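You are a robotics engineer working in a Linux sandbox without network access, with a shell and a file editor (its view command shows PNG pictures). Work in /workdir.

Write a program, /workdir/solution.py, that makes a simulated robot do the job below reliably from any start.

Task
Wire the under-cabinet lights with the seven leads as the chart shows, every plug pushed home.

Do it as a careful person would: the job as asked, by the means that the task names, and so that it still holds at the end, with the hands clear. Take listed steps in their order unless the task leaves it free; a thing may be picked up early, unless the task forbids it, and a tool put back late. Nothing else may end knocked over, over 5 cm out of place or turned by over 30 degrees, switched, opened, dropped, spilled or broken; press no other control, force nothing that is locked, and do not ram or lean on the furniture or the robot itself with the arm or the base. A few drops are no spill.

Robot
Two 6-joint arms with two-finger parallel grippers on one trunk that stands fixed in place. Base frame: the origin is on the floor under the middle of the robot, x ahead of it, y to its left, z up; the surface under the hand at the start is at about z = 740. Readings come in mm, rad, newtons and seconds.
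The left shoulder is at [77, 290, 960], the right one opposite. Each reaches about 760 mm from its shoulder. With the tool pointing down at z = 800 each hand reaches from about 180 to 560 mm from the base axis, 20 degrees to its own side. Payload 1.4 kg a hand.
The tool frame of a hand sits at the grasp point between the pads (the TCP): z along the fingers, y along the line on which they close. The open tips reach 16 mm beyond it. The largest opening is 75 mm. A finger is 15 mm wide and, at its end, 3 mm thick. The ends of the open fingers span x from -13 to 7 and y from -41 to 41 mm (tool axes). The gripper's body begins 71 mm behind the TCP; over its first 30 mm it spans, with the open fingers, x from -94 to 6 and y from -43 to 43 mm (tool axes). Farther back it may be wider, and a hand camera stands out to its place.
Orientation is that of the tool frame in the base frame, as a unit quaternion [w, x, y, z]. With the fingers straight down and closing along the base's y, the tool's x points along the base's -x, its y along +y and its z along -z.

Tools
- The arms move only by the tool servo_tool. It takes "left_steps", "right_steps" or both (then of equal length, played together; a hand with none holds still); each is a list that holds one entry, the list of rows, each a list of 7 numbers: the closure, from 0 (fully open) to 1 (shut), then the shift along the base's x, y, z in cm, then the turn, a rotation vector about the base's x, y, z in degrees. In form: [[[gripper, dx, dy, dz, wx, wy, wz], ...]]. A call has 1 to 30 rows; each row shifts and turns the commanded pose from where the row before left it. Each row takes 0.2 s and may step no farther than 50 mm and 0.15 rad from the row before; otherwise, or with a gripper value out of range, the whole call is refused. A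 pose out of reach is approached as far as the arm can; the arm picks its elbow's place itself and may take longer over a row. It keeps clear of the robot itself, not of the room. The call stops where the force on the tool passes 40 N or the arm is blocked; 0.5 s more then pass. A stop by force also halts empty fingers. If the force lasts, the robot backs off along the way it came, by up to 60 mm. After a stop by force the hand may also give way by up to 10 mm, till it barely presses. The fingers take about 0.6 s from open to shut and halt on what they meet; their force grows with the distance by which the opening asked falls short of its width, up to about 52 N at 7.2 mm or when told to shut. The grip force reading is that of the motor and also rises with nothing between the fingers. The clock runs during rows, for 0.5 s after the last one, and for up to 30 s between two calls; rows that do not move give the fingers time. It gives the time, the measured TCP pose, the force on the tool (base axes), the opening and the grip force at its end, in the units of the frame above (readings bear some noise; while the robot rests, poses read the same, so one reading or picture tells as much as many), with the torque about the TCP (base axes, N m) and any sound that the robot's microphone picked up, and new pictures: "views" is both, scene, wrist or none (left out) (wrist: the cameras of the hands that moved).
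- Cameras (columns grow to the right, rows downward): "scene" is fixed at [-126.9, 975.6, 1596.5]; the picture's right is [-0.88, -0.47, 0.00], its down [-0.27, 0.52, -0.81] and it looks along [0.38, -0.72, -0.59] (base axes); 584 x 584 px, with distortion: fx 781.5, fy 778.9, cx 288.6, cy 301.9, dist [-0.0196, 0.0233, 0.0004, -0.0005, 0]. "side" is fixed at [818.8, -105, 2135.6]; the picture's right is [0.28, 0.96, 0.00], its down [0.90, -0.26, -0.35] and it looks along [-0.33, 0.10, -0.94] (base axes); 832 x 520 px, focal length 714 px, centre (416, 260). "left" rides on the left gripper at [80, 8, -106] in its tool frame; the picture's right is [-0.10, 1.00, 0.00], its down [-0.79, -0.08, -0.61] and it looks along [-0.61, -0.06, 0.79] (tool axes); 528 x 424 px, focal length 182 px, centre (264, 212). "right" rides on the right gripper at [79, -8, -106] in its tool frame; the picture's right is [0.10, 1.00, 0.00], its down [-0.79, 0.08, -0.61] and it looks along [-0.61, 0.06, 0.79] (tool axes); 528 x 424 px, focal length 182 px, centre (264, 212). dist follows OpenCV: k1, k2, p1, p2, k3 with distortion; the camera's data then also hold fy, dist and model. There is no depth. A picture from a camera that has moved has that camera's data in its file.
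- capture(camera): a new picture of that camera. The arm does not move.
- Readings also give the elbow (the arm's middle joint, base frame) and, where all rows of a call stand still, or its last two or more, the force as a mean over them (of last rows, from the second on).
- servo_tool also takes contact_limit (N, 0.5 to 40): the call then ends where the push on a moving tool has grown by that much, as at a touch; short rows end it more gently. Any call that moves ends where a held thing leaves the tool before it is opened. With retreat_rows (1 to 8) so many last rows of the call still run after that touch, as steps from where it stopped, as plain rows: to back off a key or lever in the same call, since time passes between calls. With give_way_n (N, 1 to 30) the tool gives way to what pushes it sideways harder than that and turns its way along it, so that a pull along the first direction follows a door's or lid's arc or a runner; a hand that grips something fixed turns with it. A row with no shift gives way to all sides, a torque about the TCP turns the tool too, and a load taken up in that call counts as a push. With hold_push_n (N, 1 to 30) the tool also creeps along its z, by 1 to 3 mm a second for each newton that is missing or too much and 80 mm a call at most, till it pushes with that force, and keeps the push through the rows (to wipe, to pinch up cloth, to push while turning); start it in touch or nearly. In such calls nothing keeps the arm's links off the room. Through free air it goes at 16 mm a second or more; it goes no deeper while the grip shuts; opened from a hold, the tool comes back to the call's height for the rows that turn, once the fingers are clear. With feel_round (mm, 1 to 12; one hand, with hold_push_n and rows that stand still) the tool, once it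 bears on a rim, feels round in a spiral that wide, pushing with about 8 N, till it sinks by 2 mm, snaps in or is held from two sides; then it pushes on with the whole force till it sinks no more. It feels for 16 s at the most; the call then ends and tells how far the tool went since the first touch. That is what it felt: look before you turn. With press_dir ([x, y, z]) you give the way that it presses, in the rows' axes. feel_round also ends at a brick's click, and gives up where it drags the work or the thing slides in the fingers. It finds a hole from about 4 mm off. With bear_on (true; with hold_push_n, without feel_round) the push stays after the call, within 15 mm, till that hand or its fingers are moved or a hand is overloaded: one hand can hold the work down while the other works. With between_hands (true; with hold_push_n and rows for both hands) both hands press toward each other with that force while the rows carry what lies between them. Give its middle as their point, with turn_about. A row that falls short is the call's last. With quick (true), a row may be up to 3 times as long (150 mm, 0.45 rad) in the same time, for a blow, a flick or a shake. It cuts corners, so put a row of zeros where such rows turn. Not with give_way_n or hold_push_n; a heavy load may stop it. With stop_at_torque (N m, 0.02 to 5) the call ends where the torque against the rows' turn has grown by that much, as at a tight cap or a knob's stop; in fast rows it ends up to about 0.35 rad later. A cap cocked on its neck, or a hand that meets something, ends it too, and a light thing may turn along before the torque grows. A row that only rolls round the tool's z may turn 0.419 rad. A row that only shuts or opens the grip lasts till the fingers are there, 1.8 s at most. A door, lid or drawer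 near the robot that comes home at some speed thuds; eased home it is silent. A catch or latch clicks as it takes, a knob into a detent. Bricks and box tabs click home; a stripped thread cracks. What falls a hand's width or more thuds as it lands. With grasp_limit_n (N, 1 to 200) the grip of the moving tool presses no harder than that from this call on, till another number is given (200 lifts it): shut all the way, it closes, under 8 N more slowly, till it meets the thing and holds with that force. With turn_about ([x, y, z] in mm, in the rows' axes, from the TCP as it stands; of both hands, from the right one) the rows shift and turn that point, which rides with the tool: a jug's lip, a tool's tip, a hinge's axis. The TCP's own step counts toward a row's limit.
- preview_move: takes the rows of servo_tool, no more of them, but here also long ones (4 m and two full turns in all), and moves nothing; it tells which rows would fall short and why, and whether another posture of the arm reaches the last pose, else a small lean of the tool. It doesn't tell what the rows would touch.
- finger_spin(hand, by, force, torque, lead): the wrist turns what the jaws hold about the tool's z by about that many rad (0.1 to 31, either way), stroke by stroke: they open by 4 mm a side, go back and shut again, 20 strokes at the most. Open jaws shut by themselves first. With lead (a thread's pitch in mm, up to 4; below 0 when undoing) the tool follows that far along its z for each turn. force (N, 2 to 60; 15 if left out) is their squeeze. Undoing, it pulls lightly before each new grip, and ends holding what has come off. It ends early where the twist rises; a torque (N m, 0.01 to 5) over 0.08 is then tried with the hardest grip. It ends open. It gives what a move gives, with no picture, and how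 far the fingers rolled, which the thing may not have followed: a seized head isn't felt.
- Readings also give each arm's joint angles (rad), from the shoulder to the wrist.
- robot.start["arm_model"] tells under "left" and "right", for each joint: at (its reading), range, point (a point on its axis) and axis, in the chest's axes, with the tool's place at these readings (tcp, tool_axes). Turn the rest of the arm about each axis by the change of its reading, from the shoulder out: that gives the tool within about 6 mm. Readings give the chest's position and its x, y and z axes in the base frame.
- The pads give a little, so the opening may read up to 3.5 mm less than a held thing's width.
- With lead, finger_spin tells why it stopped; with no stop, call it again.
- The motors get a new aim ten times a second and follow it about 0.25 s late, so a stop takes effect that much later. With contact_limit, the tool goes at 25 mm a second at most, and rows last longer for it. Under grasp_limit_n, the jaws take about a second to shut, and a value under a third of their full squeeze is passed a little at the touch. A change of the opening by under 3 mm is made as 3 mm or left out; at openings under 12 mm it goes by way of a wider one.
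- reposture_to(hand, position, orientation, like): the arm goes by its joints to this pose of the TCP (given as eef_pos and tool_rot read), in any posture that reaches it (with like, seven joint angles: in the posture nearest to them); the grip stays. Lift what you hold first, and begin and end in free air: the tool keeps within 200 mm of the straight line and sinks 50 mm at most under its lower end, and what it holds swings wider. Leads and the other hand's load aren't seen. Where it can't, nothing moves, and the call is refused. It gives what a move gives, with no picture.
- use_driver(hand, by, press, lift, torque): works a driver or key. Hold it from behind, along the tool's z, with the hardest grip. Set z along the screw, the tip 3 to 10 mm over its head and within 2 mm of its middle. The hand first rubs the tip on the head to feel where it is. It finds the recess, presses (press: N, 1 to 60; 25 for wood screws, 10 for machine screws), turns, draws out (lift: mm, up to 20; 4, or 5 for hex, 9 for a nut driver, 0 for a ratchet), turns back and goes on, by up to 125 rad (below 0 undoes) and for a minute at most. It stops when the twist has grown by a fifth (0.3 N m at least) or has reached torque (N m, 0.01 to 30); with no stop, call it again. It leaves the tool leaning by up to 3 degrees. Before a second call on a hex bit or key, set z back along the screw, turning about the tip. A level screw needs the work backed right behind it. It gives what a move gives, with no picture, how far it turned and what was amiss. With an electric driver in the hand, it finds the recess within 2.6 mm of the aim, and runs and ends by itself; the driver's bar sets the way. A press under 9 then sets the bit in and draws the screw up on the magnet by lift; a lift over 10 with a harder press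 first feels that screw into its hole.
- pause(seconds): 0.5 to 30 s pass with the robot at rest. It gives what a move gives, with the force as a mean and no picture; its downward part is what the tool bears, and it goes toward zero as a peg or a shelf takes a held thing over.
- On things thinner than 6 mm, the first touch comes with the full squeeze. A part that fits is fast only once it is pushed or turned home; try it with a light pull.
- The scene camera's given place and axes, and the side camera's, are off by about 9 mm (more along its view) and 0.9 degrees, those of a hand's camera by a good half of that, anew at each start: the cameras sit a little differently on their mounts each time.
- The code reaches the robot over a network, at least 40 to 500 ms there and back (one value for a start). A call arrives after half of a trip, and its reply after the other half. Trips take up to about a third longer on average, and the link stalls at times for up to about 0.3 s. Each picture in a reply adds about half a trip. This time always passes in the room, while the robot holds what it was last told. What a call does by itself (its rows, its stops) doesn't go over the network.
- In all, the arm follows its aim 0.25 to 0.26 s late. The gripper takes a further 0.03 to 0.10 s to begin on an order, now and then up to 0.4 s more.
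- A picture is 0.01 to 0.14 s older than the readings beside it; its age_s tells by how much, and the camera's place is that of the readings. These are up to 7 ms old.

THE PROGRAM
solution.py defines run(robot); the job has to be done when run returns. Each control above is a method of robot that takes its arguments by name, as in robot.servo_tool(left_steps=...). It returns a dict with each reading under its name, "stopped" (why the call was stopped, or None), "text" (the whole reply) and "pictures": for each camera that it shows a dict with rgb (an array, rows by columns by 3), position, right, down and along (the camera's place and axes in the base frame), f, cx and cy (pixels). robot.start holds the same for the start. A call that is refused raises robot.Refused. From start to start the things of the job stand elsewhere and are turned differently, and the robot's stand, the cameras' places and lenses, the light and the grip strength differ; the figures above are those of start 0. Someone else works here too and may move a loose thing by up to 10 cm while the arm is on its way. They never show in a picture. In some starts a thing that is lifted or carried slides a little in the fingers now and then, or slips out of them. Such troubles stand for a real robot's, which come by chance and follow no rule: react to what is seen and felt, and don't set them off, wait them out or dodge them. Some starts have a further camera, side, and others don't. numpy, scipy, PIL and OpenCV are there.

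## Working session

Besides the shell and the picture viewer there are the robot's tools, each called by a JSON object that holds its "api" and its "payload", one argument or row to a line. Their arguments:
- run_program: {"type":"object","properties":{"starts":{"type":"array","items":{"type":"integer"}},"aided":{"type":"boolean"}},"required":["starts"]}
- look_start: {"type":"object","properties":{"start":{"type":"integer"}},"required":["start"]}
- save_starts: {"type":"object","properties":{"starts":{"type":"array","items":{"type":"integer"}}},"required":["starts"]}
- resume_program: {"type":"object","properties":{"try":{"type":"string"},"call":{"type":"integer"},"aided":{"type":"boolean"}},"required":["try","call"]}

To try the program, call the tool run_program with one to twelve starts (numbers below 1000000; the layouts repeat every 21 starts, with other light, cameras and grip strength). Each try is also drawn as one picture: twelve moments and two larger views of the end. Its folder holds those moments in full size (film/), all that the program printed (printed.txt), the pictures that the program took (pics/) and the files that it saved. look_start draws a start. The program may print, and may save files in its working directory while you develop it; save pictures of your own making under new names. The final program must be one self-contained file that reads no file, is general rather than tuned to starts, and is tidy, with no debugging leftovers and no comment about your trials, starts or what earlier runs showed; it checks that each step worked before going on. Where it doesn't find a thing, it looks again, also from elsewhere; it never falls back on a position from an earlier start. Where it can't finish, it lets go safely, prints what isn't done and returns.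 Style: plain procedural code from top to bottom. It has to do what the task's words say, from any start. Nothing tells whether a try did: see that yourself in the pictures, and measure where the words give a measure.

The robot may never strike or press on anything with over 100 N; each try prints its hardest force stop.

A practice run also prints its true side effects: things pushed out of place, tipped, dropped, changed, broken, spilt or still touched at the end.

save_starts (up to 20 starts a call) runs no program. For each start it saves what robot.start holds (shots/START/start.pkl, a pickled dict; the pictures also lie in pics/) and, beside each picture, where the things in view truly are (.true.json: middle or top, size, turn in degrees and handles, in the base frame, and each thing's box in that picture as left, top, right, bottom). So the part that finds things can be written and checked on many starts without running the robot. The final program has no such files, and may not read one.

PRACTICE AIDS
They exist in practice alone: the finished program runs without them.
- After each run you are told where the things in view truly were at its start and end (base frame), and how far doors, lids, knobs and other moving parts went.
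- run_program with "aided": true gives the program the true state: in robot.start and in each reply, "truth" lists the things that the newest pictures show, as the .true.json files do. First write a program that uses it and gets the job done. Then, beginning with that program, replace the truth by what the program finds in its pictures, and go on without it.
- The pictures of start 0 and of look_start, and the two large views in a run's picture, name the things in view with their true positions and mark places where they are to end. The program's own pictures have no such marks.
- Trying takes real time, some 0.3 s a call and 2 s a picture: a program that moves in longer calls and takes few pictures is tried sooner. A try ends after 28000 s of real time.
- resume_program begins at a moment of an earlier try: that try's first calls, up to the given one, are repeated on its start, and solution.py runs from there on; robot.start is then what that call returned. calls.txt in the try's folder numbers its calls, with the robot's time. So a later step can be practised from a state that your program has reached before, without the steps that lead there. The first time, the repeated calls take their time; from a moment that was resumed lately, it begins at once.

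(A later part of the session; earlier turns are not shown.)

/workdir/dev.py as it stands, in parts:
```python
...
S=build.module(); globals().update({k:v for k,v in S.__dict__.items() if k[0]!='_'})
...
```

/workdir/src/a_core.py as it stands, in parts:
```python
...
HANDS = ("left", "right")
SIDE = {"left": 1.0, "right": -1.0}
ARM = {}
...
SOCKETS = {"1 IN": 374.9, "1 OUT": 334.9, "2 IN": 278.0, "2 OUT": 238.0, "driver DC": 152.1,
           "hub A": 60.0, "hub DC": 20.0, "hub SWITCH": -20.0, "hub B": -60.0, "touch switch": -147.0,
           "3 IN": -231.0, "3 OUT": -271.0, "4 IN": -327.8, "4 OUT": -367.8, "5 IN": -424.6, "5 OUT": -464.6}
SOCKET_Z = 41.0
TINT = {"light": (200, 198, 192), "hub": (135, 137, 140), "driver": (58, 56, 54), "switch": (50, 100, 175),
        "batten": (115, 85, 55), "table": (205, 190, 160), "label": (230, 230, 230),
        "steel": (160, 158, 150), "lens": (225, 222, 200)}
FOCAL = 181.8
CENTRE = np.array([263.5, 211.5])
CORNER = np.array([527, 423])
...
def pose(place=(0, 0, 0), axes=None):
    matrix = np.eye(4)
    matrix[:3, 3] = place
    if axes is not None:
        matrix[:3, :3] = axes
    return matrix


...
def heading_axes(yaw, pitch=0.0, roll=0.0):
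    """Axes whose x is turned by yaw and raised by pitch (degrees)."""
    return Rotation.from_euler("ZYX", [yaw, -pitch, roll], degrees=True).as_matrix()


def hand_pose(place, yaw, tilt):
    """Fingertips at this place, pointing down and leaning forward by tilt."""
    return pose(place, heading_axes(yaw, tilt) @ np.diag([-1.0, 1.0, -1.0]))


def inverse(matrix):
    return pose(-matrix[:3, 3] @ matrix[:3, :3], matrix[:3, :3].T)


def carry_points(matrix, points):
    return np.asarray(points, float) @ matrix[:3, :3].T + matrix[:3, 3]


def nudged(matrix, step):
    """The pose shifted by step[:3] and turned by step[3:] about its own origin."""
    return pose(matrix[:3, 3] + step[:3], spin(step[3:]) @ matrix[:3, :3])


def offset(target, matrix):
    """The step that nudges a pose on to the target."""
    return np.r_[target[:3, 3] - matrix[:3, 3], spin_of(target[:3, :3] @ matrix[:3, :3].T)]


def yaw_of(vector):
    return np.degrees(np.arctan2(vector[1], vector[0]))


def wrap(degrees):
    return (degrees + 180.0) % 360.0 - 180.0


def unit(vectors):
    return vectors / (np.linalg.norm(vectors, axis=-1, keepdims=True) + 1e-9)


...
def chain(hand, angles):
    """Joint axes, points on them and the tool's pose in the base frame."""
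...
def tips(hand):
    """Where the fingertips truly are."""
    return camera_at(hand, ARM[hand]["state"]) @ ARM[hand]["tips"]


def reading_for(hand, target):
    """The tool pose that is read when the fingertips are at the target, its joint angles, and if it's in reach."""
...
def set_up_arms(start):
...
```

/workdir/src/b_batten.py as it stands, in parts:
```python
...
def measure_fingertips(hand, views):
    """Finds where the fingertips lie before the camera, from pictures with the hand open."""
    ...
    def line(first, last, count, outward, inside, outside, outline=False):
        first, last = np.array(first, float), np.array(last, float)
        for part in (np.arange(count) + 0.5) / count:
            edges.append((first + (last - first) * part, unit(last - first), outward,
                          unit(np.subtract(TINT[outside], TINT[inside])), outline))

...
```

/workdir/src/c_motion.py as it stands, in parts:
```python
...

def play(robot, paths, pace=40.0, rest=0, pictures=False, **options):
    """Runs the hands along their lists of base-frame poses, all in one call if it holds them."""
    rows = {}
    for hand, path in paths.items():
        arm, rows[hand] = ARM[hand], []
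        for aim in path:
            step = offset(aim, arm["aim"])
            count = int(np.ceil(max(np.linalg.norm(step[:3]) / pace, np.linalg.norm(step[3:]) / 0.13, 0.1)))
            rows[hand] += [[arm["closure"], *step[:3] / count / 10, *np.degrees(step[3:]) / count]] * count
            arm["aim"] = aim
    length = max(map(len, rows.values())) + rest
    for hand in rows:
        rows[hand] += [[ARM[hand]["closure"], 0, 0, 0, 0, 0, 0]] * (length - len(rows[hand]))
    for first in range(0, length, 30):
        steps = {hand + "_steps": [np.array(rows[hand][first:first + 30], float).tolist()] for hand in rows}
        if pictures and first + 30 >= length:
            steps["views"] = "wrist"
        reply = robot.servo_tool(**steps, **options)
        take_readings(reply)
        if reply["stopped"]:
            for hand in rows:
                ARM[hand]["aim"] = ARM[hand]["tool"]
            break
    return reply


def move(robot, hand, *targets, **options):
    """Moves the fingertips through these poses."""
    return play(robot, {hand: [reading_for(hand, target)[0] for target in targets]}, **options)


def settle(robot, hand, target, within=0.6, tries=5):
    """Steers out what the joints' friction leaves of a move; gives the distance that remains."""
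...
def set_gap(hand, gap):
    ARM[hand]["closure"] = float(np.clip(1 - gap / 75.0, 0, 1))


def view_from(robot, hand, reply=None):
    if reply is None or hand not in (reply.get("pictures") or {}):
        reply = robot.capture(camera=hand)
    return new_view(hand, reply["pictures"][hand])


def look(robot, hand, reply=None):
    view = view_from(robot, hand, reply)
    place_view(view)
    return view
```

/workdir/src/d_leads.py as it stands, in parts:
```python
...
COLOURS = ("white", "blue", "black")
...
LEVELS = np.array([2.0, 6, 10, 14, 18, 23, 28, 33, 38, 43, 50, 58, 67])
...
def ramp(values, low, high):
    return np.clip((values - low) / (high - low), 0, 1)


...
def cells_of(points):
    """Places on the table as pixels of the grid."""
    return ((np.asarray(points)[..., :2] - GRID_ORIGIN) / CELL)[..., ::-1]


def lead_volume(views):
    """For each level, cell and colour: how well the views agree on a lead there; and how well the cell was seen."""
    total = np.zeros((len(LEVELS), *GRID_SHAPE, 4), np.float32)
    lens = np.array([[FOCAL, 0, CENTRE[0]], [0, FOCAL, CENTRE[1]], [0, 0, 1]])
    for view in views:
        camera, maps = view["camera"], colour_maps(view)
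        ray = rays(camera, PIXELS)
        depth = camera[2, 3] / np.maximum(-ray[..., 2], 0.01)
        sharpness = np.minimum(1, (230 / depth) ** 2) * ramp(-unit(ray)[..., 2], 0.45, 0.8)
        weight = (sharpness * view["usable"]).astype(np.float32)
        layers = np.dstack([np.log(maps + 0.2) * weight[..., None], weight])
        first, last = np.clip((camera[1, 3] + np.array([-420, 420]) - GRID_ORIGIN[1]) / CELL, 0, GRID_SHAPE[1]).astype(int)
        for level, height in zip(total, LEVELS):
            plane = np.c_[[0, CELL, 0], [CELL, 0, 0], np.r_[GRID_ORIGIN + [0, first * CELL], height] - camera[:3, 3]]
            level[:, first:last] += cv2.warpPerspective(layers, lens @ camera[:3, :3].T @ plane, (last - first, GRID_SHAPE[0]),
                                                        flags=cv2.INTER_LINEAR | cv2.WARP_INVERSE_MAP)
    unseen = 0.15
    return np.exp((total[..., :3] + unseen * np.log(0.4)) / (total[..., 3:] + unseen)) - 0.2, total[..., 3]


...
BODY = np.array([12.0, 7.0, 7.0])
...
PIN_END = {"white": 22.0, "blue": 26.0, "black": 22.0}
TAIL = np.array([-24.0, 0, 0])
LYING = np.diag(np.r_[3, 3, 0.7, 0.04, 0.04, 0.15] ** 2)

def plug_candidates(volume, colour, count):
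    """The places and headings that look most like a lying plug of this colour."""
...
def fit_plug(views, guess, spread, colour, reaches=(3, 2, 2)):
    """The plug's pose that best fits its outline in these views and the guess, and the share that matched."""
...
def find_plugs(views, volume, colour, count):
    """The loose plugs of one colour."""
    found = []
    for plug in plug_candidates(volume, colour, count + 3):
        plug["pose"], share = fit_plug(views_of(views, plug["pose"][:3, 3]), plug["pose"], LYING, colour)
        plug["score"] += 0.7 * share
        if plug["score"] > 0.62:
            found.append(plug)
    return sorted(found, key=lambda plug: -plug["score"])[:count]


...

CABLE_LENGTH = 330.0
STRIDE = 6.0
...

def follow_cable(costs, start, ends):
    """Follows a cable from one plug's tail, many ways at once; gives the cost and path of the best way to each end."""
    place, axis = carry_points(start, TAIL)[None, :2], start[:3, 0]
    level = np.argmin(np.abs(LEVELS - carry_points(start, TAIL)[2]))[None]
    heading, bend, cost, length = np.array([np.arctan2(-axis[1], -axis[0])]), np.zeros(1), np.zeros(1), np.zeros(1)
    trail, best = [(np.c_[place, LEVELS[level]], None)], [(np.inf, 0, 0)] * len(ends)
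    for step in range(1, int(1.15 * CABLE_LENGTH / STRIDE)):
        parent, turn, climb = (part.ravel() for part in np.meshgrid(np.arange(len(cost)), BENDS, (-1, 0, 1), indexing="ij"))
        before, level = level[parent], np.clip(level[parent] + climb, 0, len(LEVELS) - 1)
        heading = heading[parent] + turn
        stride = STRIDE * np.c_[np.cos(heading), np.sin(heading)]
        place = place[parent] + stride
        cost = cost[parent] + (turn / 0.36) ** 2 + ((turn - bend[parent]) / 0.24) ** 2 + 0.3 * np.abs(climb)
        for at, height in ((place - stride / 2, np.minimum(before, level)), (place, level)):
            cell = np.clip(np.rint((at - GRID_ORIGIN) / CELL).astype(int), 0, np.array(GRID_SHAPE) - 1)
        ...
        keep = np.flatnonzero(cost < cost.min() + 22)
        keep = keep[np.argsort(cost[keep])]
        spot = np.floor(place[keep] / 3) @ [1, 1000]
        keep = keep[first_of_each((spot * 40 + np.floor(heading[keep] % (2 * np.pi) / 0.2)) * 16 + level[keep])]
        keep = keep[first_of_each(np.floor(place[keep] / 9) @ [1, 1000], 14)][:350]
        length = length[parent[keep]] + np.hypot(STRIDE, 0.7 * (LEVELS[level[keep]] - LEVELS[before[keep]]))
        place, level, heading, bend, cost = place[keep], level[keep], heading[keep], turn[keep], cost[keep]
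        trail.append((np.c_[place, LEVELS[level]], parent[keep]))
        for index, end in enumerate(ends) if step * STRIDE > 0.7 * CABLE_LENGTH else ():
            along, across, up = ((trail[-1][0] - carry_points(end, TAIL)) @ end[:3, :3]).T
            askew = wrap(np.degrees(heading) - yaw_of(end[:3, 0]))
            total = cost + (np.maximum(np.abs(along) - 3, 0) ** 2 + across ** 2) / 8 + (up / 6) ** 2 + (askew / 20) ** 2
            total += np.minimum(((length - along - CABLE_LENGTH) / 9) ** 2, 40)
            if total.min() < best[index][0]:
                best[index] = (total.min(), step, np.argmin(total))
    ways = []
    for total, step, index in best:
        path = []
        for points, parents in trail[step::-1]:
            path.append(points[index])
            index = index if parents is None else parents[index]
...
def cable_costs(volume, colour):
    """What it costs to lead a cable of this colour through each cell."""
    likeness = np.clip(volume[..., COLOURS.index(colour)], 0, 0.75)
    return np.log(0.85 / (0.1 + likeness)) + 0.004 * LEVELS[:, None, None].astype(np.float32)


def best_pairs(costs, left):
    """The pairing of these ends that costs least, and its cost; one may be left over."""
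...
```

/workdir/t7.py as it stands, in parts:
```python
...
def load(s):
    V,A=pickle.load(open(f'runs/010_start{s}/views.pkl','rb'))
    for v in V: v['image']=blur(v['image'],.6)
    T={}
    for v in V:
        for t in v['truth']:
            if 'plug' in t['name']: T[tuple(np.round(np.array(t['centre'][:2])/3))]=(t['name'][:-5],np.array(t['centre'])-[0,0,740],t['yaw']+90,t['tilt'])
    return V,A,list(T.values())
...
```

View /workdir/v/a.png

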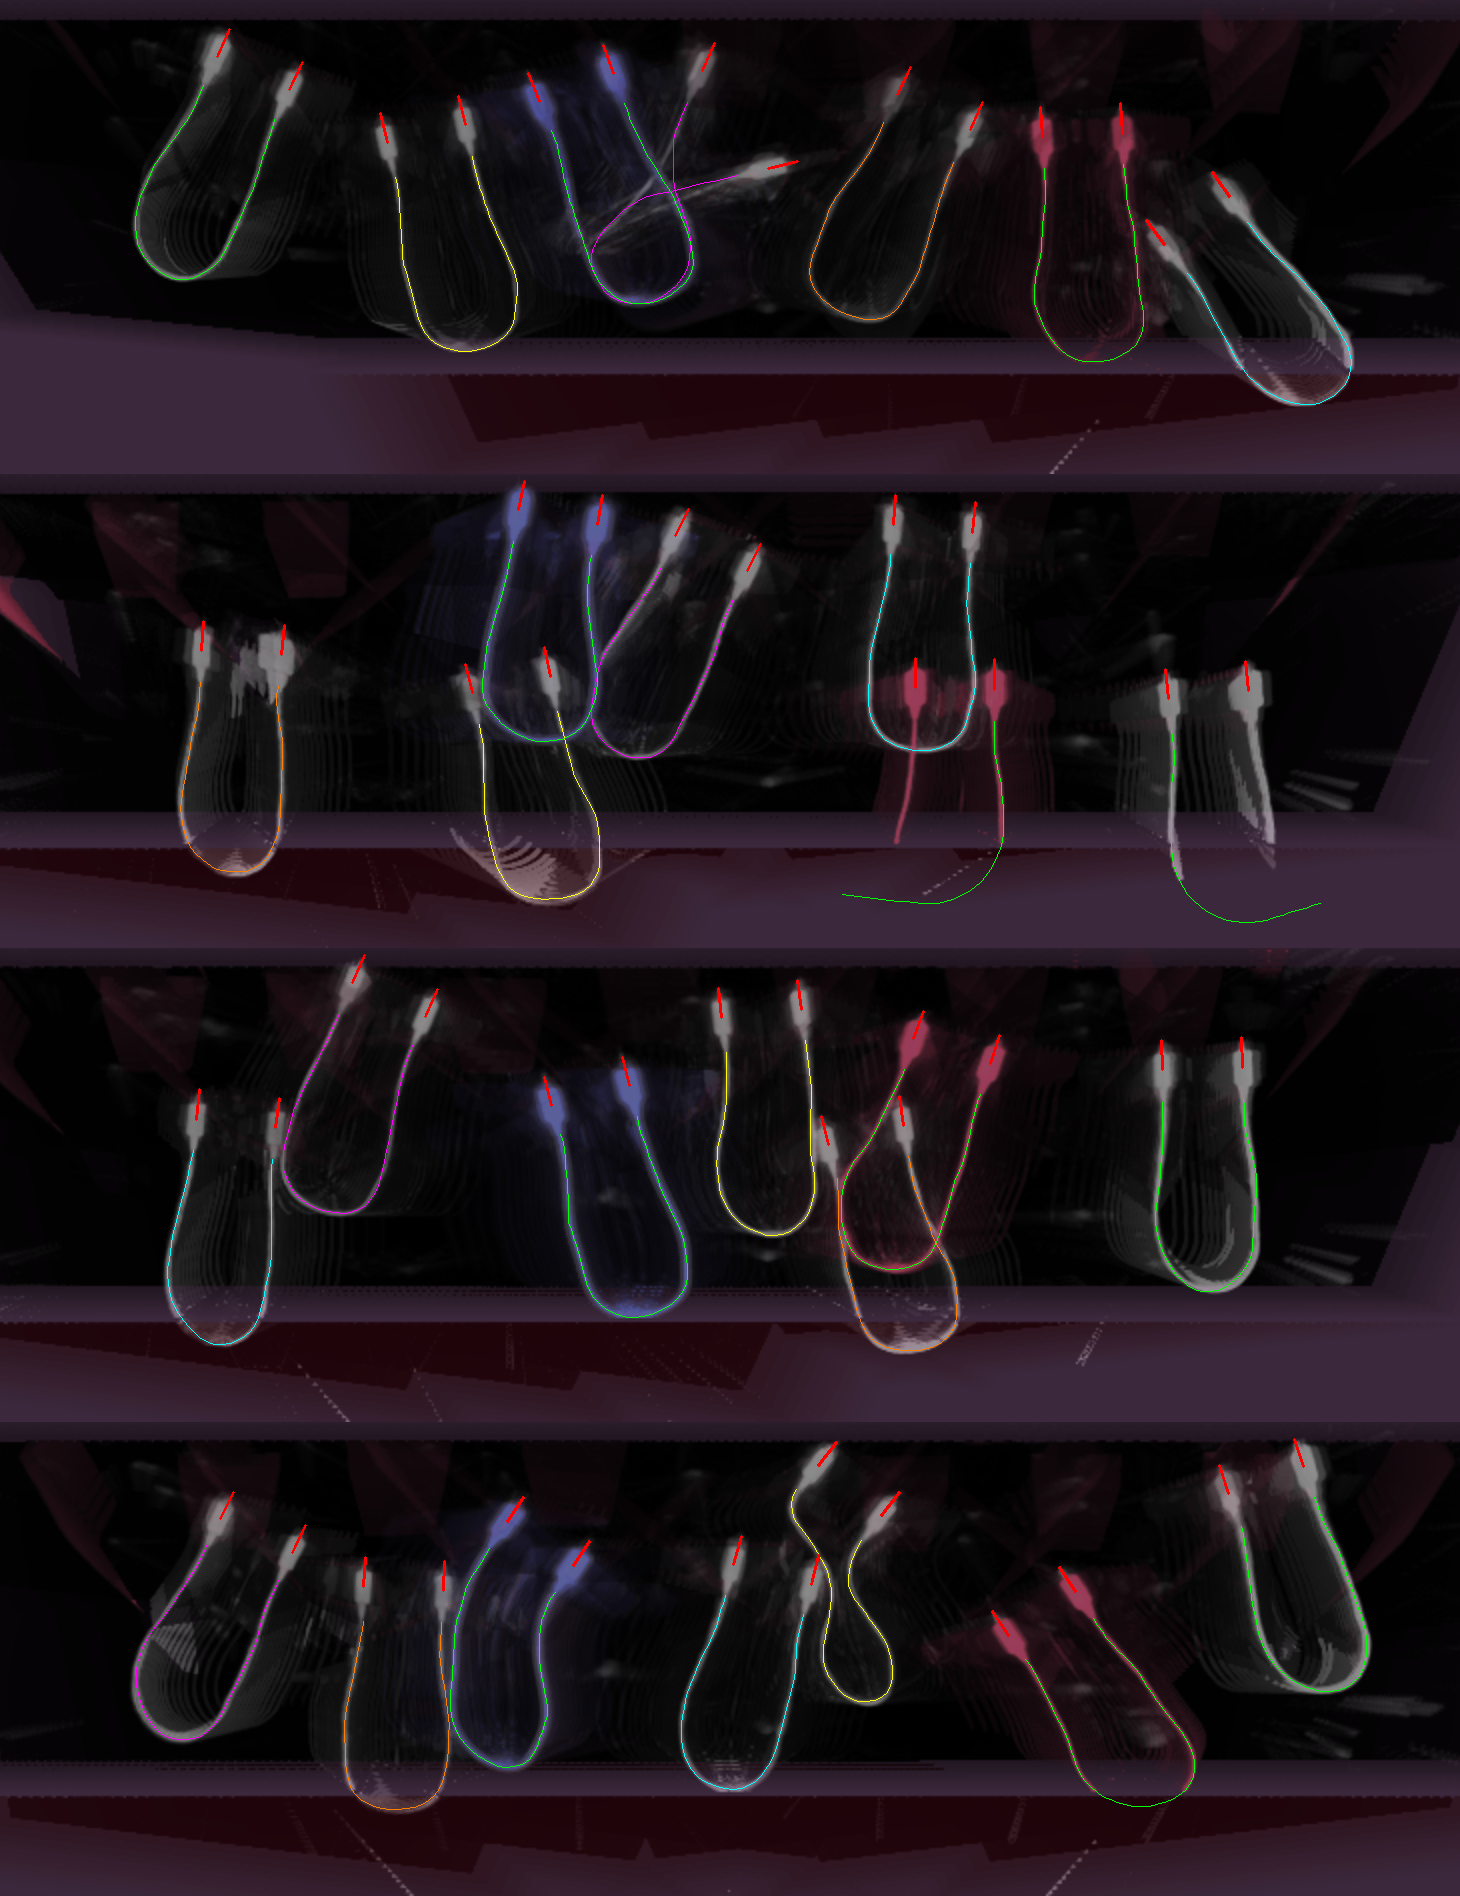

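```bash
cd /workdir; python3 - <<'E'
s=open('src/d_leads.py').read()
s=s.replace("CABLE_LENGTH = 330.0",'CABLE_LENGTH = {"white": 329.0, "blue": 346.0, "black": 346.0}\nUNTRACED = 110.0')
s=s.replace("def follow_cable(costs, start, ends):","def follow_cable(costs, whole, start, ends):").replace("1.15 * CABLE_LENGTH","1.1 * whole").replace("0.7 * CABLE_LENGTH","0.7 * whole").replace("length - along - CABLE_LENGTH","length - along - whole").replace("[:350]","[:500]")
s+='''

def closeness(plug, other):
    return np.exp(-np.sum((plug["pose"][:3, 3] - other["pose"][:3, 3]) ** 2) / 25 ** 2)


def pair_up(costs, colour, plugs, earlier):
    """Sorts plugs into leads by the cables between them, leaning a little to the pairs that were seen earlier."""
    ends = [(index, plug["pose"], 0.0) for index, plug in enumerate(plugs)]
    ends += [(index, plug["pose"] @ pose(axes=heading_axes(180)), 5 + 60 * plug["tail"])
             for index, plug in enumerate(plugs) if plug["tail"] < 0.25]
    traced = {}
    for first, start, doubt in ends:
        ways = follow_cable(costs, CABLE_LENGTH[colour], start, [end[1] for end in ends])
        for (second, end, more), (cost, path) in zip(ends, ways):
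            if cost + doubt + more < traced.get(frozenset((first, second)), [UNTRACED])[0]:
                traced[frozenset((first, second))] = (cost + doubt + more, path, {first: start, second: end})
    table = np.zeros((len(plugs), len(plugs)))
    for (first, second), _ in np.ndenumerate(table):
        one, other = plugs[first], plugs[second]
        apart = np.linalg.norm(carry_points(one["pose"], TAIL) - carry_points(other["pose"], TAIL))
        table[first, second] = traced.get(frozenset((first, second)), [UNTRACED + apart / 30])[0]
        table[first, second] += 500 * (apart > CABLE_LENGTH[colour] + 10 or bool(one["socket"] and other["socket"]))
        table[first, second] -= 20 * sum(closeness(one, lead["plugs"][way]) * closeness(other, lead["plugs"][1 - way])
                                         for lead in earlier if lead["colour"] == colour for way in (0, 1))
    total, pairs = best_pairs(table, list(range(len(plugs))))
    leads = []
    for pair in pairs:
        cost, path, poses = traced.get(frozenset(pair), (UNTRACED, None, {}))
        for index in poses:
            plugs[index]["pose"] = poses[index]
        barred = table.copy()
        barred[pair] += 1000
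        leads.append({"colour": colour, "plugs": [plugs[index] for index in pair], "path": path, "cost": cost,
                      "margin": best_pairs(barred, list(range(len(plugs))))[0] - total})
    return leads


def seated_plug(socket):
    return {"colour": TAKEN[socket], "pose": pose([SEATED_X, SOCKETS[socket], SOCKET_Z]), "socket": socket, "tail": 1.0}


def read_scene(views, earlier):
    """The plugs and leads that these views show."""
    volume = lead_volume(views)
    scene = {"plugs": [], "leads": [], "complete": {}, "volume": volume}
    for colour in COLOURS:
        costs, joins = cable_costs(volume, colour), [join[1:] for join in JOINS if join[0] == colour]
        empty = sum(socket not in TAKEN for join in joins for socket in join)
        plugs = find_plugs(views, volume, colour, empty)
        scene["complete"][colour] = len(plugs) == empty
        for join in joins:
            seated = [seated_plug(socket) for socket in join if socket in TAKEN]
            if len(seated) == 2:
                cost, path = follow_cable(costs, CABLE_LENGTH[colour], seated[0]["pose"], [seated[1]["pose"]])[0]
                scene["leads"].append({"colour": colour, "plugs": seated, "path": path if cost < UNTRACED else None,
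                                       "cost": cost, "margin": np.inf})
                scene["plugs"] += seated
            else:
                plugs += seated
        scene["leads"] += pair_up(costs, colour, plugs, earlier)
        scene["plugs"] += plugs
    return scene
'''
s=s.replace('''    """For each level, cell and colour: how well the views agree on a lead there; and how well the cell was seen."""''','''    """For each level, cell and colour: how well the views agree on a lead there."""''').replace(" - 0.2, total[..., 3]\n"," - 0.2\n")
s=s.replace('TAIL = np.array([-24.0, 0, 0])','TAIL = np.array([-24.0, 0, 0])\nSEATED_X = -14.3')
s=s.replace('''    """The loose plugs of one colour."""
    found = []
    for plug in plug_candidates(volume, colour, count + 3):''','''    """The loose plugs of one colour."""
    found = []
    for plug in plug_candidates(volume, colour, count + 3) if count else ():''')
open('src/d_leads.py','w').write(s)
s=open('src/a_core.py').read()
s=s.replace('SOCKET_Z = 41.0\n','''SOCKET_Z = 41.0
# The chart: a lead's colour, its socket on the left and its socket on the right.
JOINS = [("white", "1 IN", "2 OUT"), ("white", "2 IN", "hub A"), ("black", "driver DC", "hub DC"),
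         ("blue", "hub SWITCH", "touch switch"), ("white", "hub B", "3 IN"), ("white", "3 OUT", "4 IN"),
         ("white", "4 OUT", "5 IN")]
''')
open('src/a_core.py','w').write(s)
E
cat >> src/c_motion.py <<'E'


def from_base(hand, place):
    return carry_points(nudged(np.eye(4), ARM[hand]["errors"][:6]), place)


def shifted(matrix, x=0.0, y=0.0, z=0.0):
    return pose([x, y, z]) @ matrix


def yaw_and_tilt(hand, target):
    """The yaw of a fingertip pose, counted without a jump within the wrist's range, and its tilt."""
    straight = yaw_of(target[:3, 3] - from_base(hand, [60, 300 * SIDE[hand], 0]))
    yaw = straight + wrap(yaw_of(target[:3, 1]) - 90 - straight)
    return yaw, np.degrees(np.arctan2(target[:3, 2] @ heading_axes(yaw)[:, 0], -target[2, 2]))


def route(hand, target, height=CLEAR_HEIGHT):
    """Fingertip poses that lead up, across and down to the target."""
    now = tips(hand)
    first, last = (np.r_[matrix[:3, 3], yaw_and_tilt(hand, matrix)] for matrix in (now, target))
    if np.linalg.norm((last - first)[[0, 1, 3]]) < 25:
        return [target]
    first[2], last[2] = max(first[2], height), max(last[2], height)
    count = int(np.ceil(max(np.linalg.norm((last - first)[:3]) / 160, abs(last[3] - first[3]) / 45)))
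    path = [hand_pose(stage[:3], *stage[3:]) for stage in np.linspace(first, last, count + 1)]
    return path[int(now[2, 3] > height - 10):len(path) - int(target[2, 3] >= height)] + [target]


def travel(robot, targets, height=CLEAR_HEIGHT, **options):
    """Takes each of these hands to its target, over what lies on the table."""
    return play(robot, {hand: [reading_for(hand, stage)[0] for stage in route(hand, target, height)]
                        for hand, target in targets.items()}, **options)


def parking(hand):
    return hand_pose([*from_base(hand, [330, 430 * SIDE[hand], 0])[:2], 150], 0, 0)


def reachable(hand, target):
    """Whether the hand gets to this pose and to just above it, clear of the batten."""
    if np.linalg.norm(target[:2, 3] - from_base(hand, [60, 300 * SIDE[hand], 0])[:2]) > 650:
        return False
    camera = (target @ inverse(ARM[hand]["tips"]))[:3, 3]
    gripper = carry_points(target, [(x, y * side, z) for side in (1, -1) for x, y, z in
                                    [(0, 16, 0), (-22, 22, -22), (0, 22, -22), (-100, 45, -80), (0, 45, -80)]])
    if (camera[0] > -70 and camera[2] < 95) or camera[2] < 42 or np.any((gripper[:, 0] > -3) & (gripper[:, 2] < 64)):
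        return False
    return reading_for(hand, target)[2] and reading_for(hand, shifted(target, z=35))[2]
E
sed -i 's/^def play(robot, paths/CLEAR_HEIGHT = 75.0\n\n\ndef play(robot, paths/' src/c_motion.py
cat > src/e_handling.py <<'E'


# ---------------------------------------------------------------- looking over the table

def find_batten(robot):
    """Looks at the batten from several poses, which also tells how each arm's readings err."""
    views = {hand: [] for hand in HANDS}
    poses = [(380, 130, 900, 0, 10), (330, 300, 900, 0, -5), (400, 400, 860, 15, 25), (400, 200, 850, -20, 35),
             (330, 330, 930, -30, 0), (360, 160, 880, -10, 15), (380, 260, 860, 20, 20), (300, 200, 900, 0, 20)]
    for x, y, z, yaw, tilt in poses * 2:
        reply = play(robot, {hand: [hand_pose([x, SIDE[hand] * y, z], SIDE[hand] * yaw, tilt)] for hand in HANDS},
                     rest=1, pictures=True)
        for hand in HANDS:
            views[hand].append(view_from(robot, hand, reply))
            (place_view if ARM[hand]["sightings"] else first_sighting)(views[hand][-1])
        if all(len(ARM[hand]["sightings"]) >= 5 for hand in HANDS):
            if all([measure_fingertips(hand, views[hand]) for hand in HANDS]):
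                return True
    return False


def viewpoint(hand, place):
    """A fingertip pose that puts the camera at or near this place, looking down as steeply as the arm allows."""
    inward = unit(np.r_[(from_base(hand, [60, 300 * SIDE[hand], 0]) - place)[:2], 0])
    for back in range(0, 200, 25):
        for tilt in (-20, -10, 0):
            target = hand_pose([0, 0, 0], 0, tilt)
            target[:3, 3] = place + back * inward - (target @ inverse(ARM[hand]["tips"]))[:3, 3]
            if reading_for(hand, target)[2]:
                return target
    return parking(hand)


def survey(robot, turn):
    """Pictures of the whole table from both hands; each turn takes them from slightly other places."""
    middle = from_base("left", [400, 0, 740])[1]
    rows = {"left": np.linspace(410, middle + 20, 6), "right": np.linspace(middle - 20, -500, 6)}
    stray = np.random.default_rng(turn).uniform(-15, 15, (6, 2))
    order = range(6)
    if sum(abs(tips(hand)[1, 3] - rows[hand][0]) - abs(tips(hand)[1, 3] - rows[hand][-1]) for hand in HANDS) > 0:
        order = reversed(order)
    views = []
    for hand in HANDS:
        set_gap(hand, 75)
    for index in order:
        places = {hand: np.r_[stray[index] + [(-150, -265)[(index + turn) % 2], rows[hand][index]], 220] for hand in HANDS}
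        reply = travel(robot, {hand: viewpoint(hand, places[hand]) for hand in HANDS}, rest=1, pictures=True)
        views += [look(robot, hand, reply) for hand in HANDS]
    return views


# ---------------------------------------------------------------- taking a plug up and laying it down

ON_TABLE = np.diag(np.r_[2, 2, 0.5, 0.03, 0.02, 0.07] ** 2)
IN_HAND = np.r_[1.2, 0.5, 1.2, 0.01, 0.04, 0.015]


def grip_pose(plug, grip):
    """Where the fingertips go to take this plug."""
    place = carry_points(plug, [grip["shift"], 0, 0])
    return hand_pose(place + [0, 0, grip["height"] - BODY[2]], yaw_of(plug[:3, 0]) + grip["flip"], grip["tilt"])


def holds_plug(hand):
    return 11.5 < ARM[hand]["gap"] < 14.6


def let_go(robot, hand, gap=26):
    """Opens the fingers where they are and lifts them clear."""
    set_gap(hand, gap)
    play(robot, {hand: [ARM[hand]["tool"]]}, rest=1)
    now = tips(hand)
    move(robot, hand, shifted(now @ pose([0, 0, -12]), z=max(25, CLEAR_HEIGHT - 10 - now[2, 3])))


def take_up(robot, hand, plug, grip):
    """Grips a lying plug; gives its pose in the fingertips' frame, or None if it isn't held."""
    other = HANDS[hand == "left"]
    set_gap(hand, grip["gap"])
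    reply = travel(robot, {hand: shifted(grip_pose(plug["pose"], grip), z=32), other: parking(other)}, rest=1, pictures=True)
    lying, share = fit_plug([look(robot, hand, reply)], plug["pose"], ON_TABLE, plug["colour"], (4, 3, 2, 2))
    if reply["stopped"] or share < 0.3:
        return None
    target = grip_pose(lying, grip)
    move(robot, hand, shifted(target, z=16))
    settle(robot, hand, shifted(target, z=13), 2.0, 2)
    play(robot, {hand: [nudged(ARM[hand]["aim"], offset(target, tips(hand)))]}, pace=8)
    settle(robot, hand, target, 1.2, 2)
    set_gap(hand, 0)
    play(robot, {hand: [ARM[hand]["aim"]]}, rest=2)
    if not holds_plug(hand):
        let_go(robot, hand, max(26, ARM[hand]["gap"] + 8))
        return None
    held = inverse(tips(hand)) @ lying
    axis = unit(held[:3, 0] * [1, 0, 1])
    across = np.array([0, np.sign(held[1, 1]), 0])
    return pose(held[:3, 3] * [1, 0, 1], np.c_[axis, across, np.cross(axis, across)])


def lay_down(robot, hand, held, place):
    """Lays the held plug on the table at this pose, coming in pin first so that its cable trails."""
    target = place @ inverse(held)
    if not travel(robot, {hand: shifted(target, *(-30 * place[:2, 0]), 30)}, 60, pace=25)["stopped"]:
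        move(robot, hand, shifted(target, z=8), shifted(target, z=-1), pace=15)
    let_go(robot, hand)


def check_hold(robot, hand, held, colour, socket):
    """Looks at the held plug against the bare table, and gives its pose in the fingertips' frame anew."""
    target = pose([-85, SOCKETS[socket], 68], heading_axes(0, -25)) @ inverse(held)
    if not reading_for(hand, target)[2]:
        target = pose([-125, SOCKETS[socket], 62], heading_axes(0, -10)) @ inverse(held)
    reply = travel(robot, {hand: target}, 60, pace=25, rest=1, pictures=True)
    if not holds_plug(hand):
        return None
    view = look(robot, hand, reply)
    guess = tips(hand) @ held
    axes = np.kron(np.eye(2), guess[:3, :3])
    seen, share = fit_plug([view], guess, axes @ np.diag(IN_HAND ** 2) @ axes.T, colour, (5, 3, 2, 2))
    return inverse(tips(hand)) @ seen if share > 0.3 else held


# ---------------------------------------------------------------- pushing a plug home

STIFFNESS = np.array([80, 80, 80, 10, 10, 10.0])
PUSHES = (16, 20, 24, 28, 32)
NEEDED = {}


def press(robot, hand, target, forces):
    """Pushes along x with each force in turn (N). The joints are soft, so each is told to go beyond its
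    place by just as much as it yields under that force: the hand then neither tips nor climbs."""
    angles = reading_for(hand, target)[1]
    axes, points, tool = chain(hand, angles)
    yielding = np.cross(axes, carry_points(tool, [7.4, 0, 13.5]) + [0, 0, 4] - points)[:, 0] / 1000 / STIFFNESS
    return play(robot, {hand: [chain(hand, angles + force * yielding)[2] for force in forces]}, pace=45)


def swell(force):
    """Forces that rise to this one, stay about it for a moment and fall off again."""
    rise = list(np.linspace(0, force, int(np.ceil(force / 3.9)) + 1))
    return rise[1:] + [force - 1.5, force] + rise[-2::-1]


def pin_depth(hand, held, colour):
    return carry_points(tips(hand) @ held, [PIN_END[colour], 0, 0])[0]


def start_pin(robot, hand, held, colour, socket, aside):
    """Sets the pin into the mouth of the socket; gives the hand's pose for that if the socket holds it."""
    mouth = pose([-PIN_END[colour], SOCKETS[socket] + aside[0], SOCKET_Z + aside[1]]) @ inverse(held)
    reply = move(robot, hand, shifted(mouth, -22, 0, 4), shifted(mouth, -12), pace=20, rest=1, pictures=True)
    look(robot, hand, reply)
    if not holds_plug(hand):
        return None
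    for standoff, within, tries in ((7, 1.5, 1), (3.5, 0.9, 3)):
        settle(robot, hand, shifted(mouth, -standoff), within, tries)
    play(robot, {hand: [nudged(ARM[hand]["aim"], np.r_[10.0, 0, 0, 0, 0, 0])]}, pace=2.5, rest=1)
    press(robot, hand, shifted(mouth, 2), swell(11.5) + [-2.5, -2.5])
    return mouth if pin_depth(hand, held, colour) > -3 else None


def push_home(robot, hand, held, colour, socket, mouth):
    """Pushes harder and harder till the plug snaps in, and tries it with a light pull."""
    home = shifted(mouth, PIN_END[colour] + SEATED_X)
    for force in [force for force in PUSHES if force >= NEEDED.get(colour, 0)] + [PUSHES[-1]]:
        reply = press(robot, hand, home, swell(force))
        if not holds_plug(hand):
            return False
        if "heard: snap" in reply["text"]:
            NEEDED[colour] = min(force, NEEDED.get(colour, force))
            press(robot, hand, home, [-2, -4, -4, -4])
            firm = tips(hand)[0, 3] > home[0, 3] - 5
            press(robot, hand, home, [0])
            return firm
    return False


def plug_in(robot, hand, held, colour, socket):
    """Takes the held plug to its socket and pushes it home; where that fails, the plug is laid down again."""
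    for aside in [(0, 0), (0, 0), (0, 2.5), (0, -2.5), (2.5, 0), (-2.5, 0)]:
        held = check_hold(robot, hand, held, colour, socket)
        if held is None:
            let_go(robot, hand)
            return False
        mouth = start_pin(robot, hand, held, colour, socket, aside)
        if mouth is not None:
            done = push_home(robot, hand, held, colour, socket, mouth)
            let_go(robot, hand)
            return done
        move(robot, hand, shifted(tips(hand), -25, 0, 20))
    lay_down(robot, hand, held, pose([-100, SOCKETS[socket], BODY[2]]))
    return False
E
cat > src/f_plan.py <<'E'


# ---------------------------------------------------------------- what to do next

TILTS = (35, 40, 30, 45)


def obstacles(scene, plug):
    """Balls (x, y, z, radius) that stand for the cables and for all plugs but this one."""
    balls = [np.zeros((0, 4))]
    for lead in scene["leads"]:
        if lead["path"] is not None:
            path = np.linspace(lead["path"][:-1], lead["path"][1:], 3, endpoint=False).reshape(-1, 3)
            balls.append(np.c_[path, np.full(len(path), 2.0)])
    for other in scene["plugs"]:
        if other is not plug:
            along = np.arange(-22, 23, 2.0)
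            balls.append(np.c_[carry_points(other["pose"], np.outer(along, [1, 0, 0])), np.where(np.abs(along) < 8, 7.5, 3.5)])
    return np.vstack(balls)


def room_for(plug, grip, balls):
    """By how much the fingers miss what lies round the plug (mm; below 0 where they'd meet or pinch it)."""
    target = grip_pose(plug, grip)
    along, across, up = ((balls[:, :3] - target[:3, 3]) @ heading_axes(yaw_of(plug[:3, 0]) + grip["flip"])).T
    radius, above = balls[:, 3], np.maximum(up, 0)
    behind = -along - 2 - above * np.tan(np.radians(grip["tilt"]))
    ahead = along - 2 - above * np.tan(np.radians(48 - grip["tilt"]))
    beside = np.abs(across) - grip["gap"] / 2 - 3 - 0.3 * above
    return np.min(np.max([behind, ahead, beside, -up], 0) - radius, initial=4.0)


def best_grip(plug, balls, tilt, flip=0):
    """The grip at this tilt that leaves the fingers most room."""
    balls = balls[np.linalg.norm(balls[:, :2] - plug[:2, 3], axis=1) < 60]
    grips = [{"tilt": tilt, "flip": flip, "shift": shift, "height": height, "gap": gap}
             for shift in (0, -3, 3, -6, 5) for height in (3, 6.5) for gap in (27, 21)]
    for grip in grips:
        grip["room"] = room_for(plug, grip, balls)
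        grip["worth"] = grip["room"] - 0.2 * abs(grip["shift"]) - 0.45 * (grip["height"] - 3) - 0.15 * (27 - grip["gap"])
    return max(grips, key=lambda grip: grip["worth"])


def direct_way(plug, socket, balls):
    """A hand and a grip with which a plug at this pose goes straight to the socket; None if there is none."""
    home = pose([SEATED_X, SOCKETS[socket], SOCKET_Z])
    for hand in sorted(HANDS, key=lambda hand: SIDE[hand] * (from_base(hand, [500, 0, 740])[1] - SOCKETS[socket])):
        for tilt in TILTS:
            if reading_for(hand, hand_pose(home[:3, 3] + [15, 0, -4], 0, tilt))[2]:
                grip = best_grip(plug, balls, tilt)
                if reachable(hand, grip_pose(plug, grip)):
                    return hand, grip
    return None


def detour(plug, partner, socket, balls):
    """A hand, a grip and a free place for a plug that can't go to its socket from where it lies."""
    lying, ways = plug["pose"], []
    for hand in HANDS:
        for tilt, flip in ((20, 0), (35, 0), (0, 0), (0, 180), (20, 180), (35, 180)):
            grip = best_grip(lying, balls, tilt, flip)
            if reachable(hand, grip_pose(lying, grip)):
                ways.append((hand, grip))
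    ways.sort(key=lambda way: -min(way[1]["room"], 1))
    places = []
    for x in (-85, -110, -135, -160):
        for y in np.arange(min(lying[1, 3], SOCKETS[socket]) - 100, max(lying[1, 3], SOCKETS[socket]) + 100, 20):
            for yaw in (0, 25, -25, 50, -50):
                place = pose([x, y, BODY[2]], heading_axes(yaw))
                span = np.linalg.norm(carry_points(place, TAIL) - carry_points(partner["pose"], TAIL))
                if not (partner["socket"] and span > CABLE_LENGTH[plug["colour"]] - 60):
                    room = np.min(np.linalg.norm(balls[:, :2] - place[:2, 3], axis=1) - balls[:, 3], initial=28)
                    places.append((0.02 * abs(y - SOCKETS[socket]) + 0.02 * abs(x + 110) + 0.06 * abs(yaw) - 0.6 * room, place))
    for _, place in sorted(places, key=lambda entry: entry[0]):
        for hand, grip in ways:
            if reachable(hand, grip_pose(place, grip)):
                if all(direct_way(place @ pose(axes=heading_axes(turn)), socket, balls[:0]) for turn in (20, -20)):
                    return hand, grip, place
                break
    return None


def buried_by(join, plugs):
    """How many of these plugs the loop of a finished join is likely to come to lie on."""
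    left, right = SOCKETS[join[1]], SOCKETS[join[2]]
    depth = 38 + (CABLE_LENGTH[join[0]] - 0.6 * (left - right)) / 2.1
    return sum(ramp(plug["pose"][1, 3], right - 40, right) * ramp(-plug["pose"][1, 3], -left - 40, -left)
               * ramp(plug["pose"][0, 3], -depth - 50, -depth) for plug in plugs)


def open_jobs(scene):
    """What could be done now, the most promising first: a loose plug, the other end of its lead, its socket."""
    jobs, loose = [], [plug for plug in scene["plugs"] if not plug["socket"]]
    for colour in COLOURS:
        leads = [lead for lead in scene["leads"] if lead["colour"] == colour]
        waiting = [join for join in JOINS if join[0] == colour and (join[1] in TAKEN) != (join[2] in TAKEN)]
        for join in waiting:
            for lead in leads:
                for plug, partner in (lead["plugs"], lead["plugs"][::-1]):
                    sure = lead["margin"] > 8 and (lead["cost"] < 80 or scene["complete"][colour])
                    if partner["socket"] in join and sure:
                        jobs.append((-100, plug, partner, join[1] if join[2] in TAKEN else join[2]))
        fresh = [lead for lead in leads if not any(plug["socket"] for plug in lead["plugs"])]
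        fresh.sort(key=lambda lead: -sum(plug["pose"][1, 3] for plug in lead["plugs"]))
        joins = [join for join in JOINS if join[0] == colour and join[1] not in TAKEN and join[2] not in TAKEN]
        for lead in fresh if joins and not waiting else ():
            left, right = sorted(lead["plugs"], key=lambda plug: -plug["pose"][1, 3])
            ways = {join: SOCKETS[join[1]] + SOCKETS[join[2]] - left["pose"][1, 3] - right["pose"][1, 3] for join in joins}
            rank = [other is lead for other in fresh].index(True)
            join = joins[rank] if len(fresh) == len(joins) else min(joins, key=lambda join: abs(ways[join]))
            burden = buried_by(join, [plug for plug in loose if plug is not left and plug is not right])
            burden += 3 * (lead["cost"] >= UNTRACED)
            jobs.append((burden + 0.7 * (ways[join] < 0), left, right, join[1]))
            jobs.append((burden + 0.7 * (ways[join] > 0), right, left, join[2]))
    rated = []
    for burden, plug, partner, socket in jobs:
        room = best_grip(plug["pose"], obstacles(scene, plug), TILTS[0])["room"]
        rated.append((burden + 4 * ramp(-room, -2, 2), plug, partner, socket))
    return [job[1:] for job in sorted(rated, key=lambda job: job[0])]


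def work_on(robot, scene, plug, partner, socket):
    """Plugs one plug in, or brings it to where that can be done; False if there is no way to begin."""
    balls = obstacles(scene, plug)
    way = direct_way(plug["pose"], socket, balls) or detour(plug, partner, socket, balls)
    if way is None:
        return False
    hand, grip = way[:2]
    held = take_up(robot, hand, plug, grip)
    if held is not None and len(way) == 3:
        lay_down(robot, hand, held, way[2])
        plug["pose"] = way[2]
    elif held is not None and plug_in(robot, hand, held, plug["colour"], socket):
        TAKEN[socket] = plug["colour"]
        plug.update(seated_plug(socket))
    return True


def run(robot):
    set_up_arms(robot.start)
    TAKEN.clear()
    if not find_batten(robot):
        print("Not done: the batten with the lights wasn't found; no lead is plugged in.")
        return
    wire_up(robot)


def wire_up(robot, leads=()):
    for turn in range(45):
        if len(TAKEN) == 2 * len(JOINS):
            break
        scene = read_scene(survey(robot, turn), leads)
        leads = scene["leads"]
        for job in open_jobs(scene):
            if work_on(robot, scene, *job):
                break
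    travel(robot, {hand: parking(hand) for hand in HANDS})
    for colour, first, second in JOINS:
        if first not in TAKEN or second not in TAKEN:
            print(f"Not done: the {colour} lead from {first} to {second}.")
E
cat > trace.py <<'E'
"""dev harness: wraps functions of the built module, logs to log.txt, saves scenes and states"""
from dev import *
import functools, traceback
LOG=None; ROB=None; N=[0]; OPT={'limit':99,'base':0}
def log(*a):
    global LOG
    if LOG is None: LOG=open('log.txt','w')
    print(f"[{ROB.n+OPT['base']} {ROB.t:.0f}s]",*a,file=LOG,flush=True)
def r1(x): return np.round(np.asarray(x,float),1).tolist()
def wrapf(name,after=None,before=None):
    f=getattr(S,name)
    def g(*a,**k):
        if before: before(*a,**k)
        r=f(*a,**k)
        if after: after(r,*a,**k)
        return r
    setattr(S,name,g)
def draw_scene(scene,path,views=None):
    vol=scene['volume']; top=(vol*(1-LEVELS/150)[:,None,None,None]).max(0); im=np.clip(top@np.array([[255,255,255],[255,90,0],[0,0,255.]]),0,255)*.7
    im=cv2.resize(im.astype(np.uint8),None,fx=2,fy=2); px=lambda p:np.rint(cells_of(p)*2+.5).astype(np.int32)
    for k,l in enumerate(scene['leads']):
        col=(90,90,90) if all(p['socket'] for p in l['plugs']) else [(0,255,0),(0,255,255),(255,0,255),(255,255,0),(0,128,255)][k%5]
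        if l['path'] is not None: cv2.polylines(im,[px(l['path'])],False,col,1)
        for p in l['plugs']: cv2.circle(im,tuple(px(p['pose'][:3,3]).tolist()),4,col,-1)
    for p in scene['plugs']: cv2.line(im,*map(tuple,px(carry_points(p['pose'],[(0,0,0),(22,0,0)])).tolist()),(0,0,255),2)
    cv2.imwrite(path,im[::-1,::-1][:,40:-40])
def pl(p): return f"{p['socket']}" if p['socket'] else f"({p['pose'][0,3]:.0f},{p['pose'][1,3]:.0f},{p['pose'][2,3]:.0f} {yaw_of(p['pose'][:3,0]):.0f}d s{p['score']:.2f} t{p['tail']:.2f})"
class Stop(Exception): pass
class Rob(Rec):
    t=0
    def __getattr__(s,k):
        f=getattr(s.r,k)
        def g(**a):
            r=f(**a); s.n+=1; s.last=r; s.t=r.get('t',s.t)
            ex=[l for l in r['text'].split('\n') if not l.startswith(('left','right','chest','t:','stops so','stopped')) and l]
            if r.get('stopped') or ex: log('  !',r.get('stopped') or '',*ex)
            return r
        return g
def truth_near(place):
    if 'truth' not in ROB.last: return ''
    off=(ARM['left']['errors'][:2]+ARM['right']['errors'][:2])/2; off=OPT.get('off',off)
    T=[(np.array(t['centre'])+np.r_[off,-740],t['yaw']+90,t['tilt']) for t in ROB.last['truth'] if 'plug' in t['name']]
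    if not T: return ''
    t=min(T,key=lambda t:np.linalg.norm(t[0]-place)); return f'truth {r1(t[0])} {t[1:]}' if np.linalg.norm(t[0]-place)<40 else ''
def desc(M): return f"{r1(M[:3,3])} ypr {r1(Rotation.from_matrix(M[:3,:3]).as_euler('ZYX',degrees=True)*[1,-1,1])}"
def inhand(held): return f"{r1(held[:3,3])} ang {np.degrees(np.arctan2(held[2,0],-held[0,0])):.1f}"
def install(robot):
    global ROB; ROB=Rob(robot); ROB.last=robot.start
    def b_survey(robot,turn):
        pickle.dump((ARM,dict(TAKEN),dict(S.NEEDED),OPT.get('leads',())),open(f"state{ROB.n+OPT['base']}.pkl",'wb'))
        if N[0]>=OPT['limit']: raise Stop
    def a_scene(scene,views,earlier):
        N[0]+=1; OPT['leads']=scene['leads']; draw_scene(scene,f'scene{N[0]:02}.png')
        pickle.dump(([{k:(cv2.imencode('.png',np.rint(x).astype(np.uint8))[1] if k=='image' else x) for k,x in v.items() if k in('hand','image','gap','camera')} for v in views],dict(TAKEN),earlier,{h:{k:x for k,x in ARM[h].items() if k!='sightings'} for h in HANDS}),open(f'scene{N[0]:02}.pkl','wb'))
        log(f'SCENE {N[0]}',''.join(c[:3]+'? ' for c in COLOURS if not scene['complete'][c]),' | '.join(f"{l['colour'][:3]} {pl(l['plugs'][0])}-{pl(l['plugs'][1])} c{l['cost']:.0f} m{min(l['margin'],999):.0f}" for l in scene['leads'] if sum(bool(p['socket']) for p in l['plugs'])==1 or l['cost']>60 or l['margin']<25))
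    wrapf('survey',before=b_survey); wrapf('read_scene',a_scene)
    wrapf('work_on',before=lambda robot,scene,plug,partner,socket:log('JOB',plug['colour'],pl(plug),'->',socket))
    wrapf('detour',lambda r,*a:log('  detour',r and (r[0],desc(r[2]))))
    def a_fit(r,views,guess,spread,colour,*a):
        if a: log('    fit share %.2f'%r[1],'moved',r1(offset(r[0],guess)*[1,1,1,57,57,57]),desc(r[0]),truth_near(r[0][:3,3]))
    wrapf('fit_plug',a_fit)
    wrapf('take_up',lambda r,robot,hand,plug,grip:log('  take',hand,{k:round(float(v),1) for k,v in grip.items()},'gap',ARM[hand]['gap'],'FAILED' if r is None else inhand(r)))
    def b_start(robot,hand,held,colour,socket,aside): OPT['pin']=(held,colour,socket)
    def pin(hand):
        held,colour,socket=OPT['pin']; M=tips(hand)@held; return f"pin {r1(carry_points(M,[PIN_END[colour],0,0])-[0,SOCKETS[socket],SOCKET_Z])} ypr {r1(Rotation.from_matrix(M[:3,:3]).as_euler('ZYX',degrees=True)*[1,-1,1])} F {r1(ARM[hand]['force'])} gap {ARM[hand]['gap']}"
    def b_press(robot,hand,target,forces):
        if max(forces)==11.5: log('    touch',pin(hand))
    wrapf('press',lambda r,robot,hand,target,forces:log('    press',max(forces),min(forces),pin(hand)),b_press)
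    wrapf('settle',lambda r,robot,hand,target,within,tries:log('    settled %.1f'%r,r1(offset(tips(hand),target)[:3])) if within<1.3 else None)
    wrapf('start_pin',lambda r,*a:log('  MISSED') if r is None else None,b_start)
    wrapf('plug_in',lambda r,robot,hand,held,colour,socket:log('  plug_in',socket,'ok' if r else 'FAILED'))
    return ROB
def go(robot,limit=99,state=None):
    OPT['limit']=limit; rob=install(robot); t=time.time()
    try:
        if state:
            OPT['base']=int(state.split('state')[-1][:-4]); a,tk,nd,leads=pickle.load(open(state,'rb')); ARM.update(a); TAKEN.update(tk); S.NEEDED.update(nd); S.wire_up(rob,leads)
        else: S.run(rob)
    except Stop: pass
    except Exception: log(traceback.format_exc()); print(traceback.format_exc()[-600:])
    print('taken',len(TAKEN),'scenes',N[0],'real %.0f'%(time.time()-t))
E
cat > solution.py <<'E'
import sys; sys.path.insert(0,'/workdir')
import trace_ as T
def run(robot): T.go(robot,limit=3)
E
mv trace.py trace_.py; python3 -c "import trace_"
```

```text
(no output)
```

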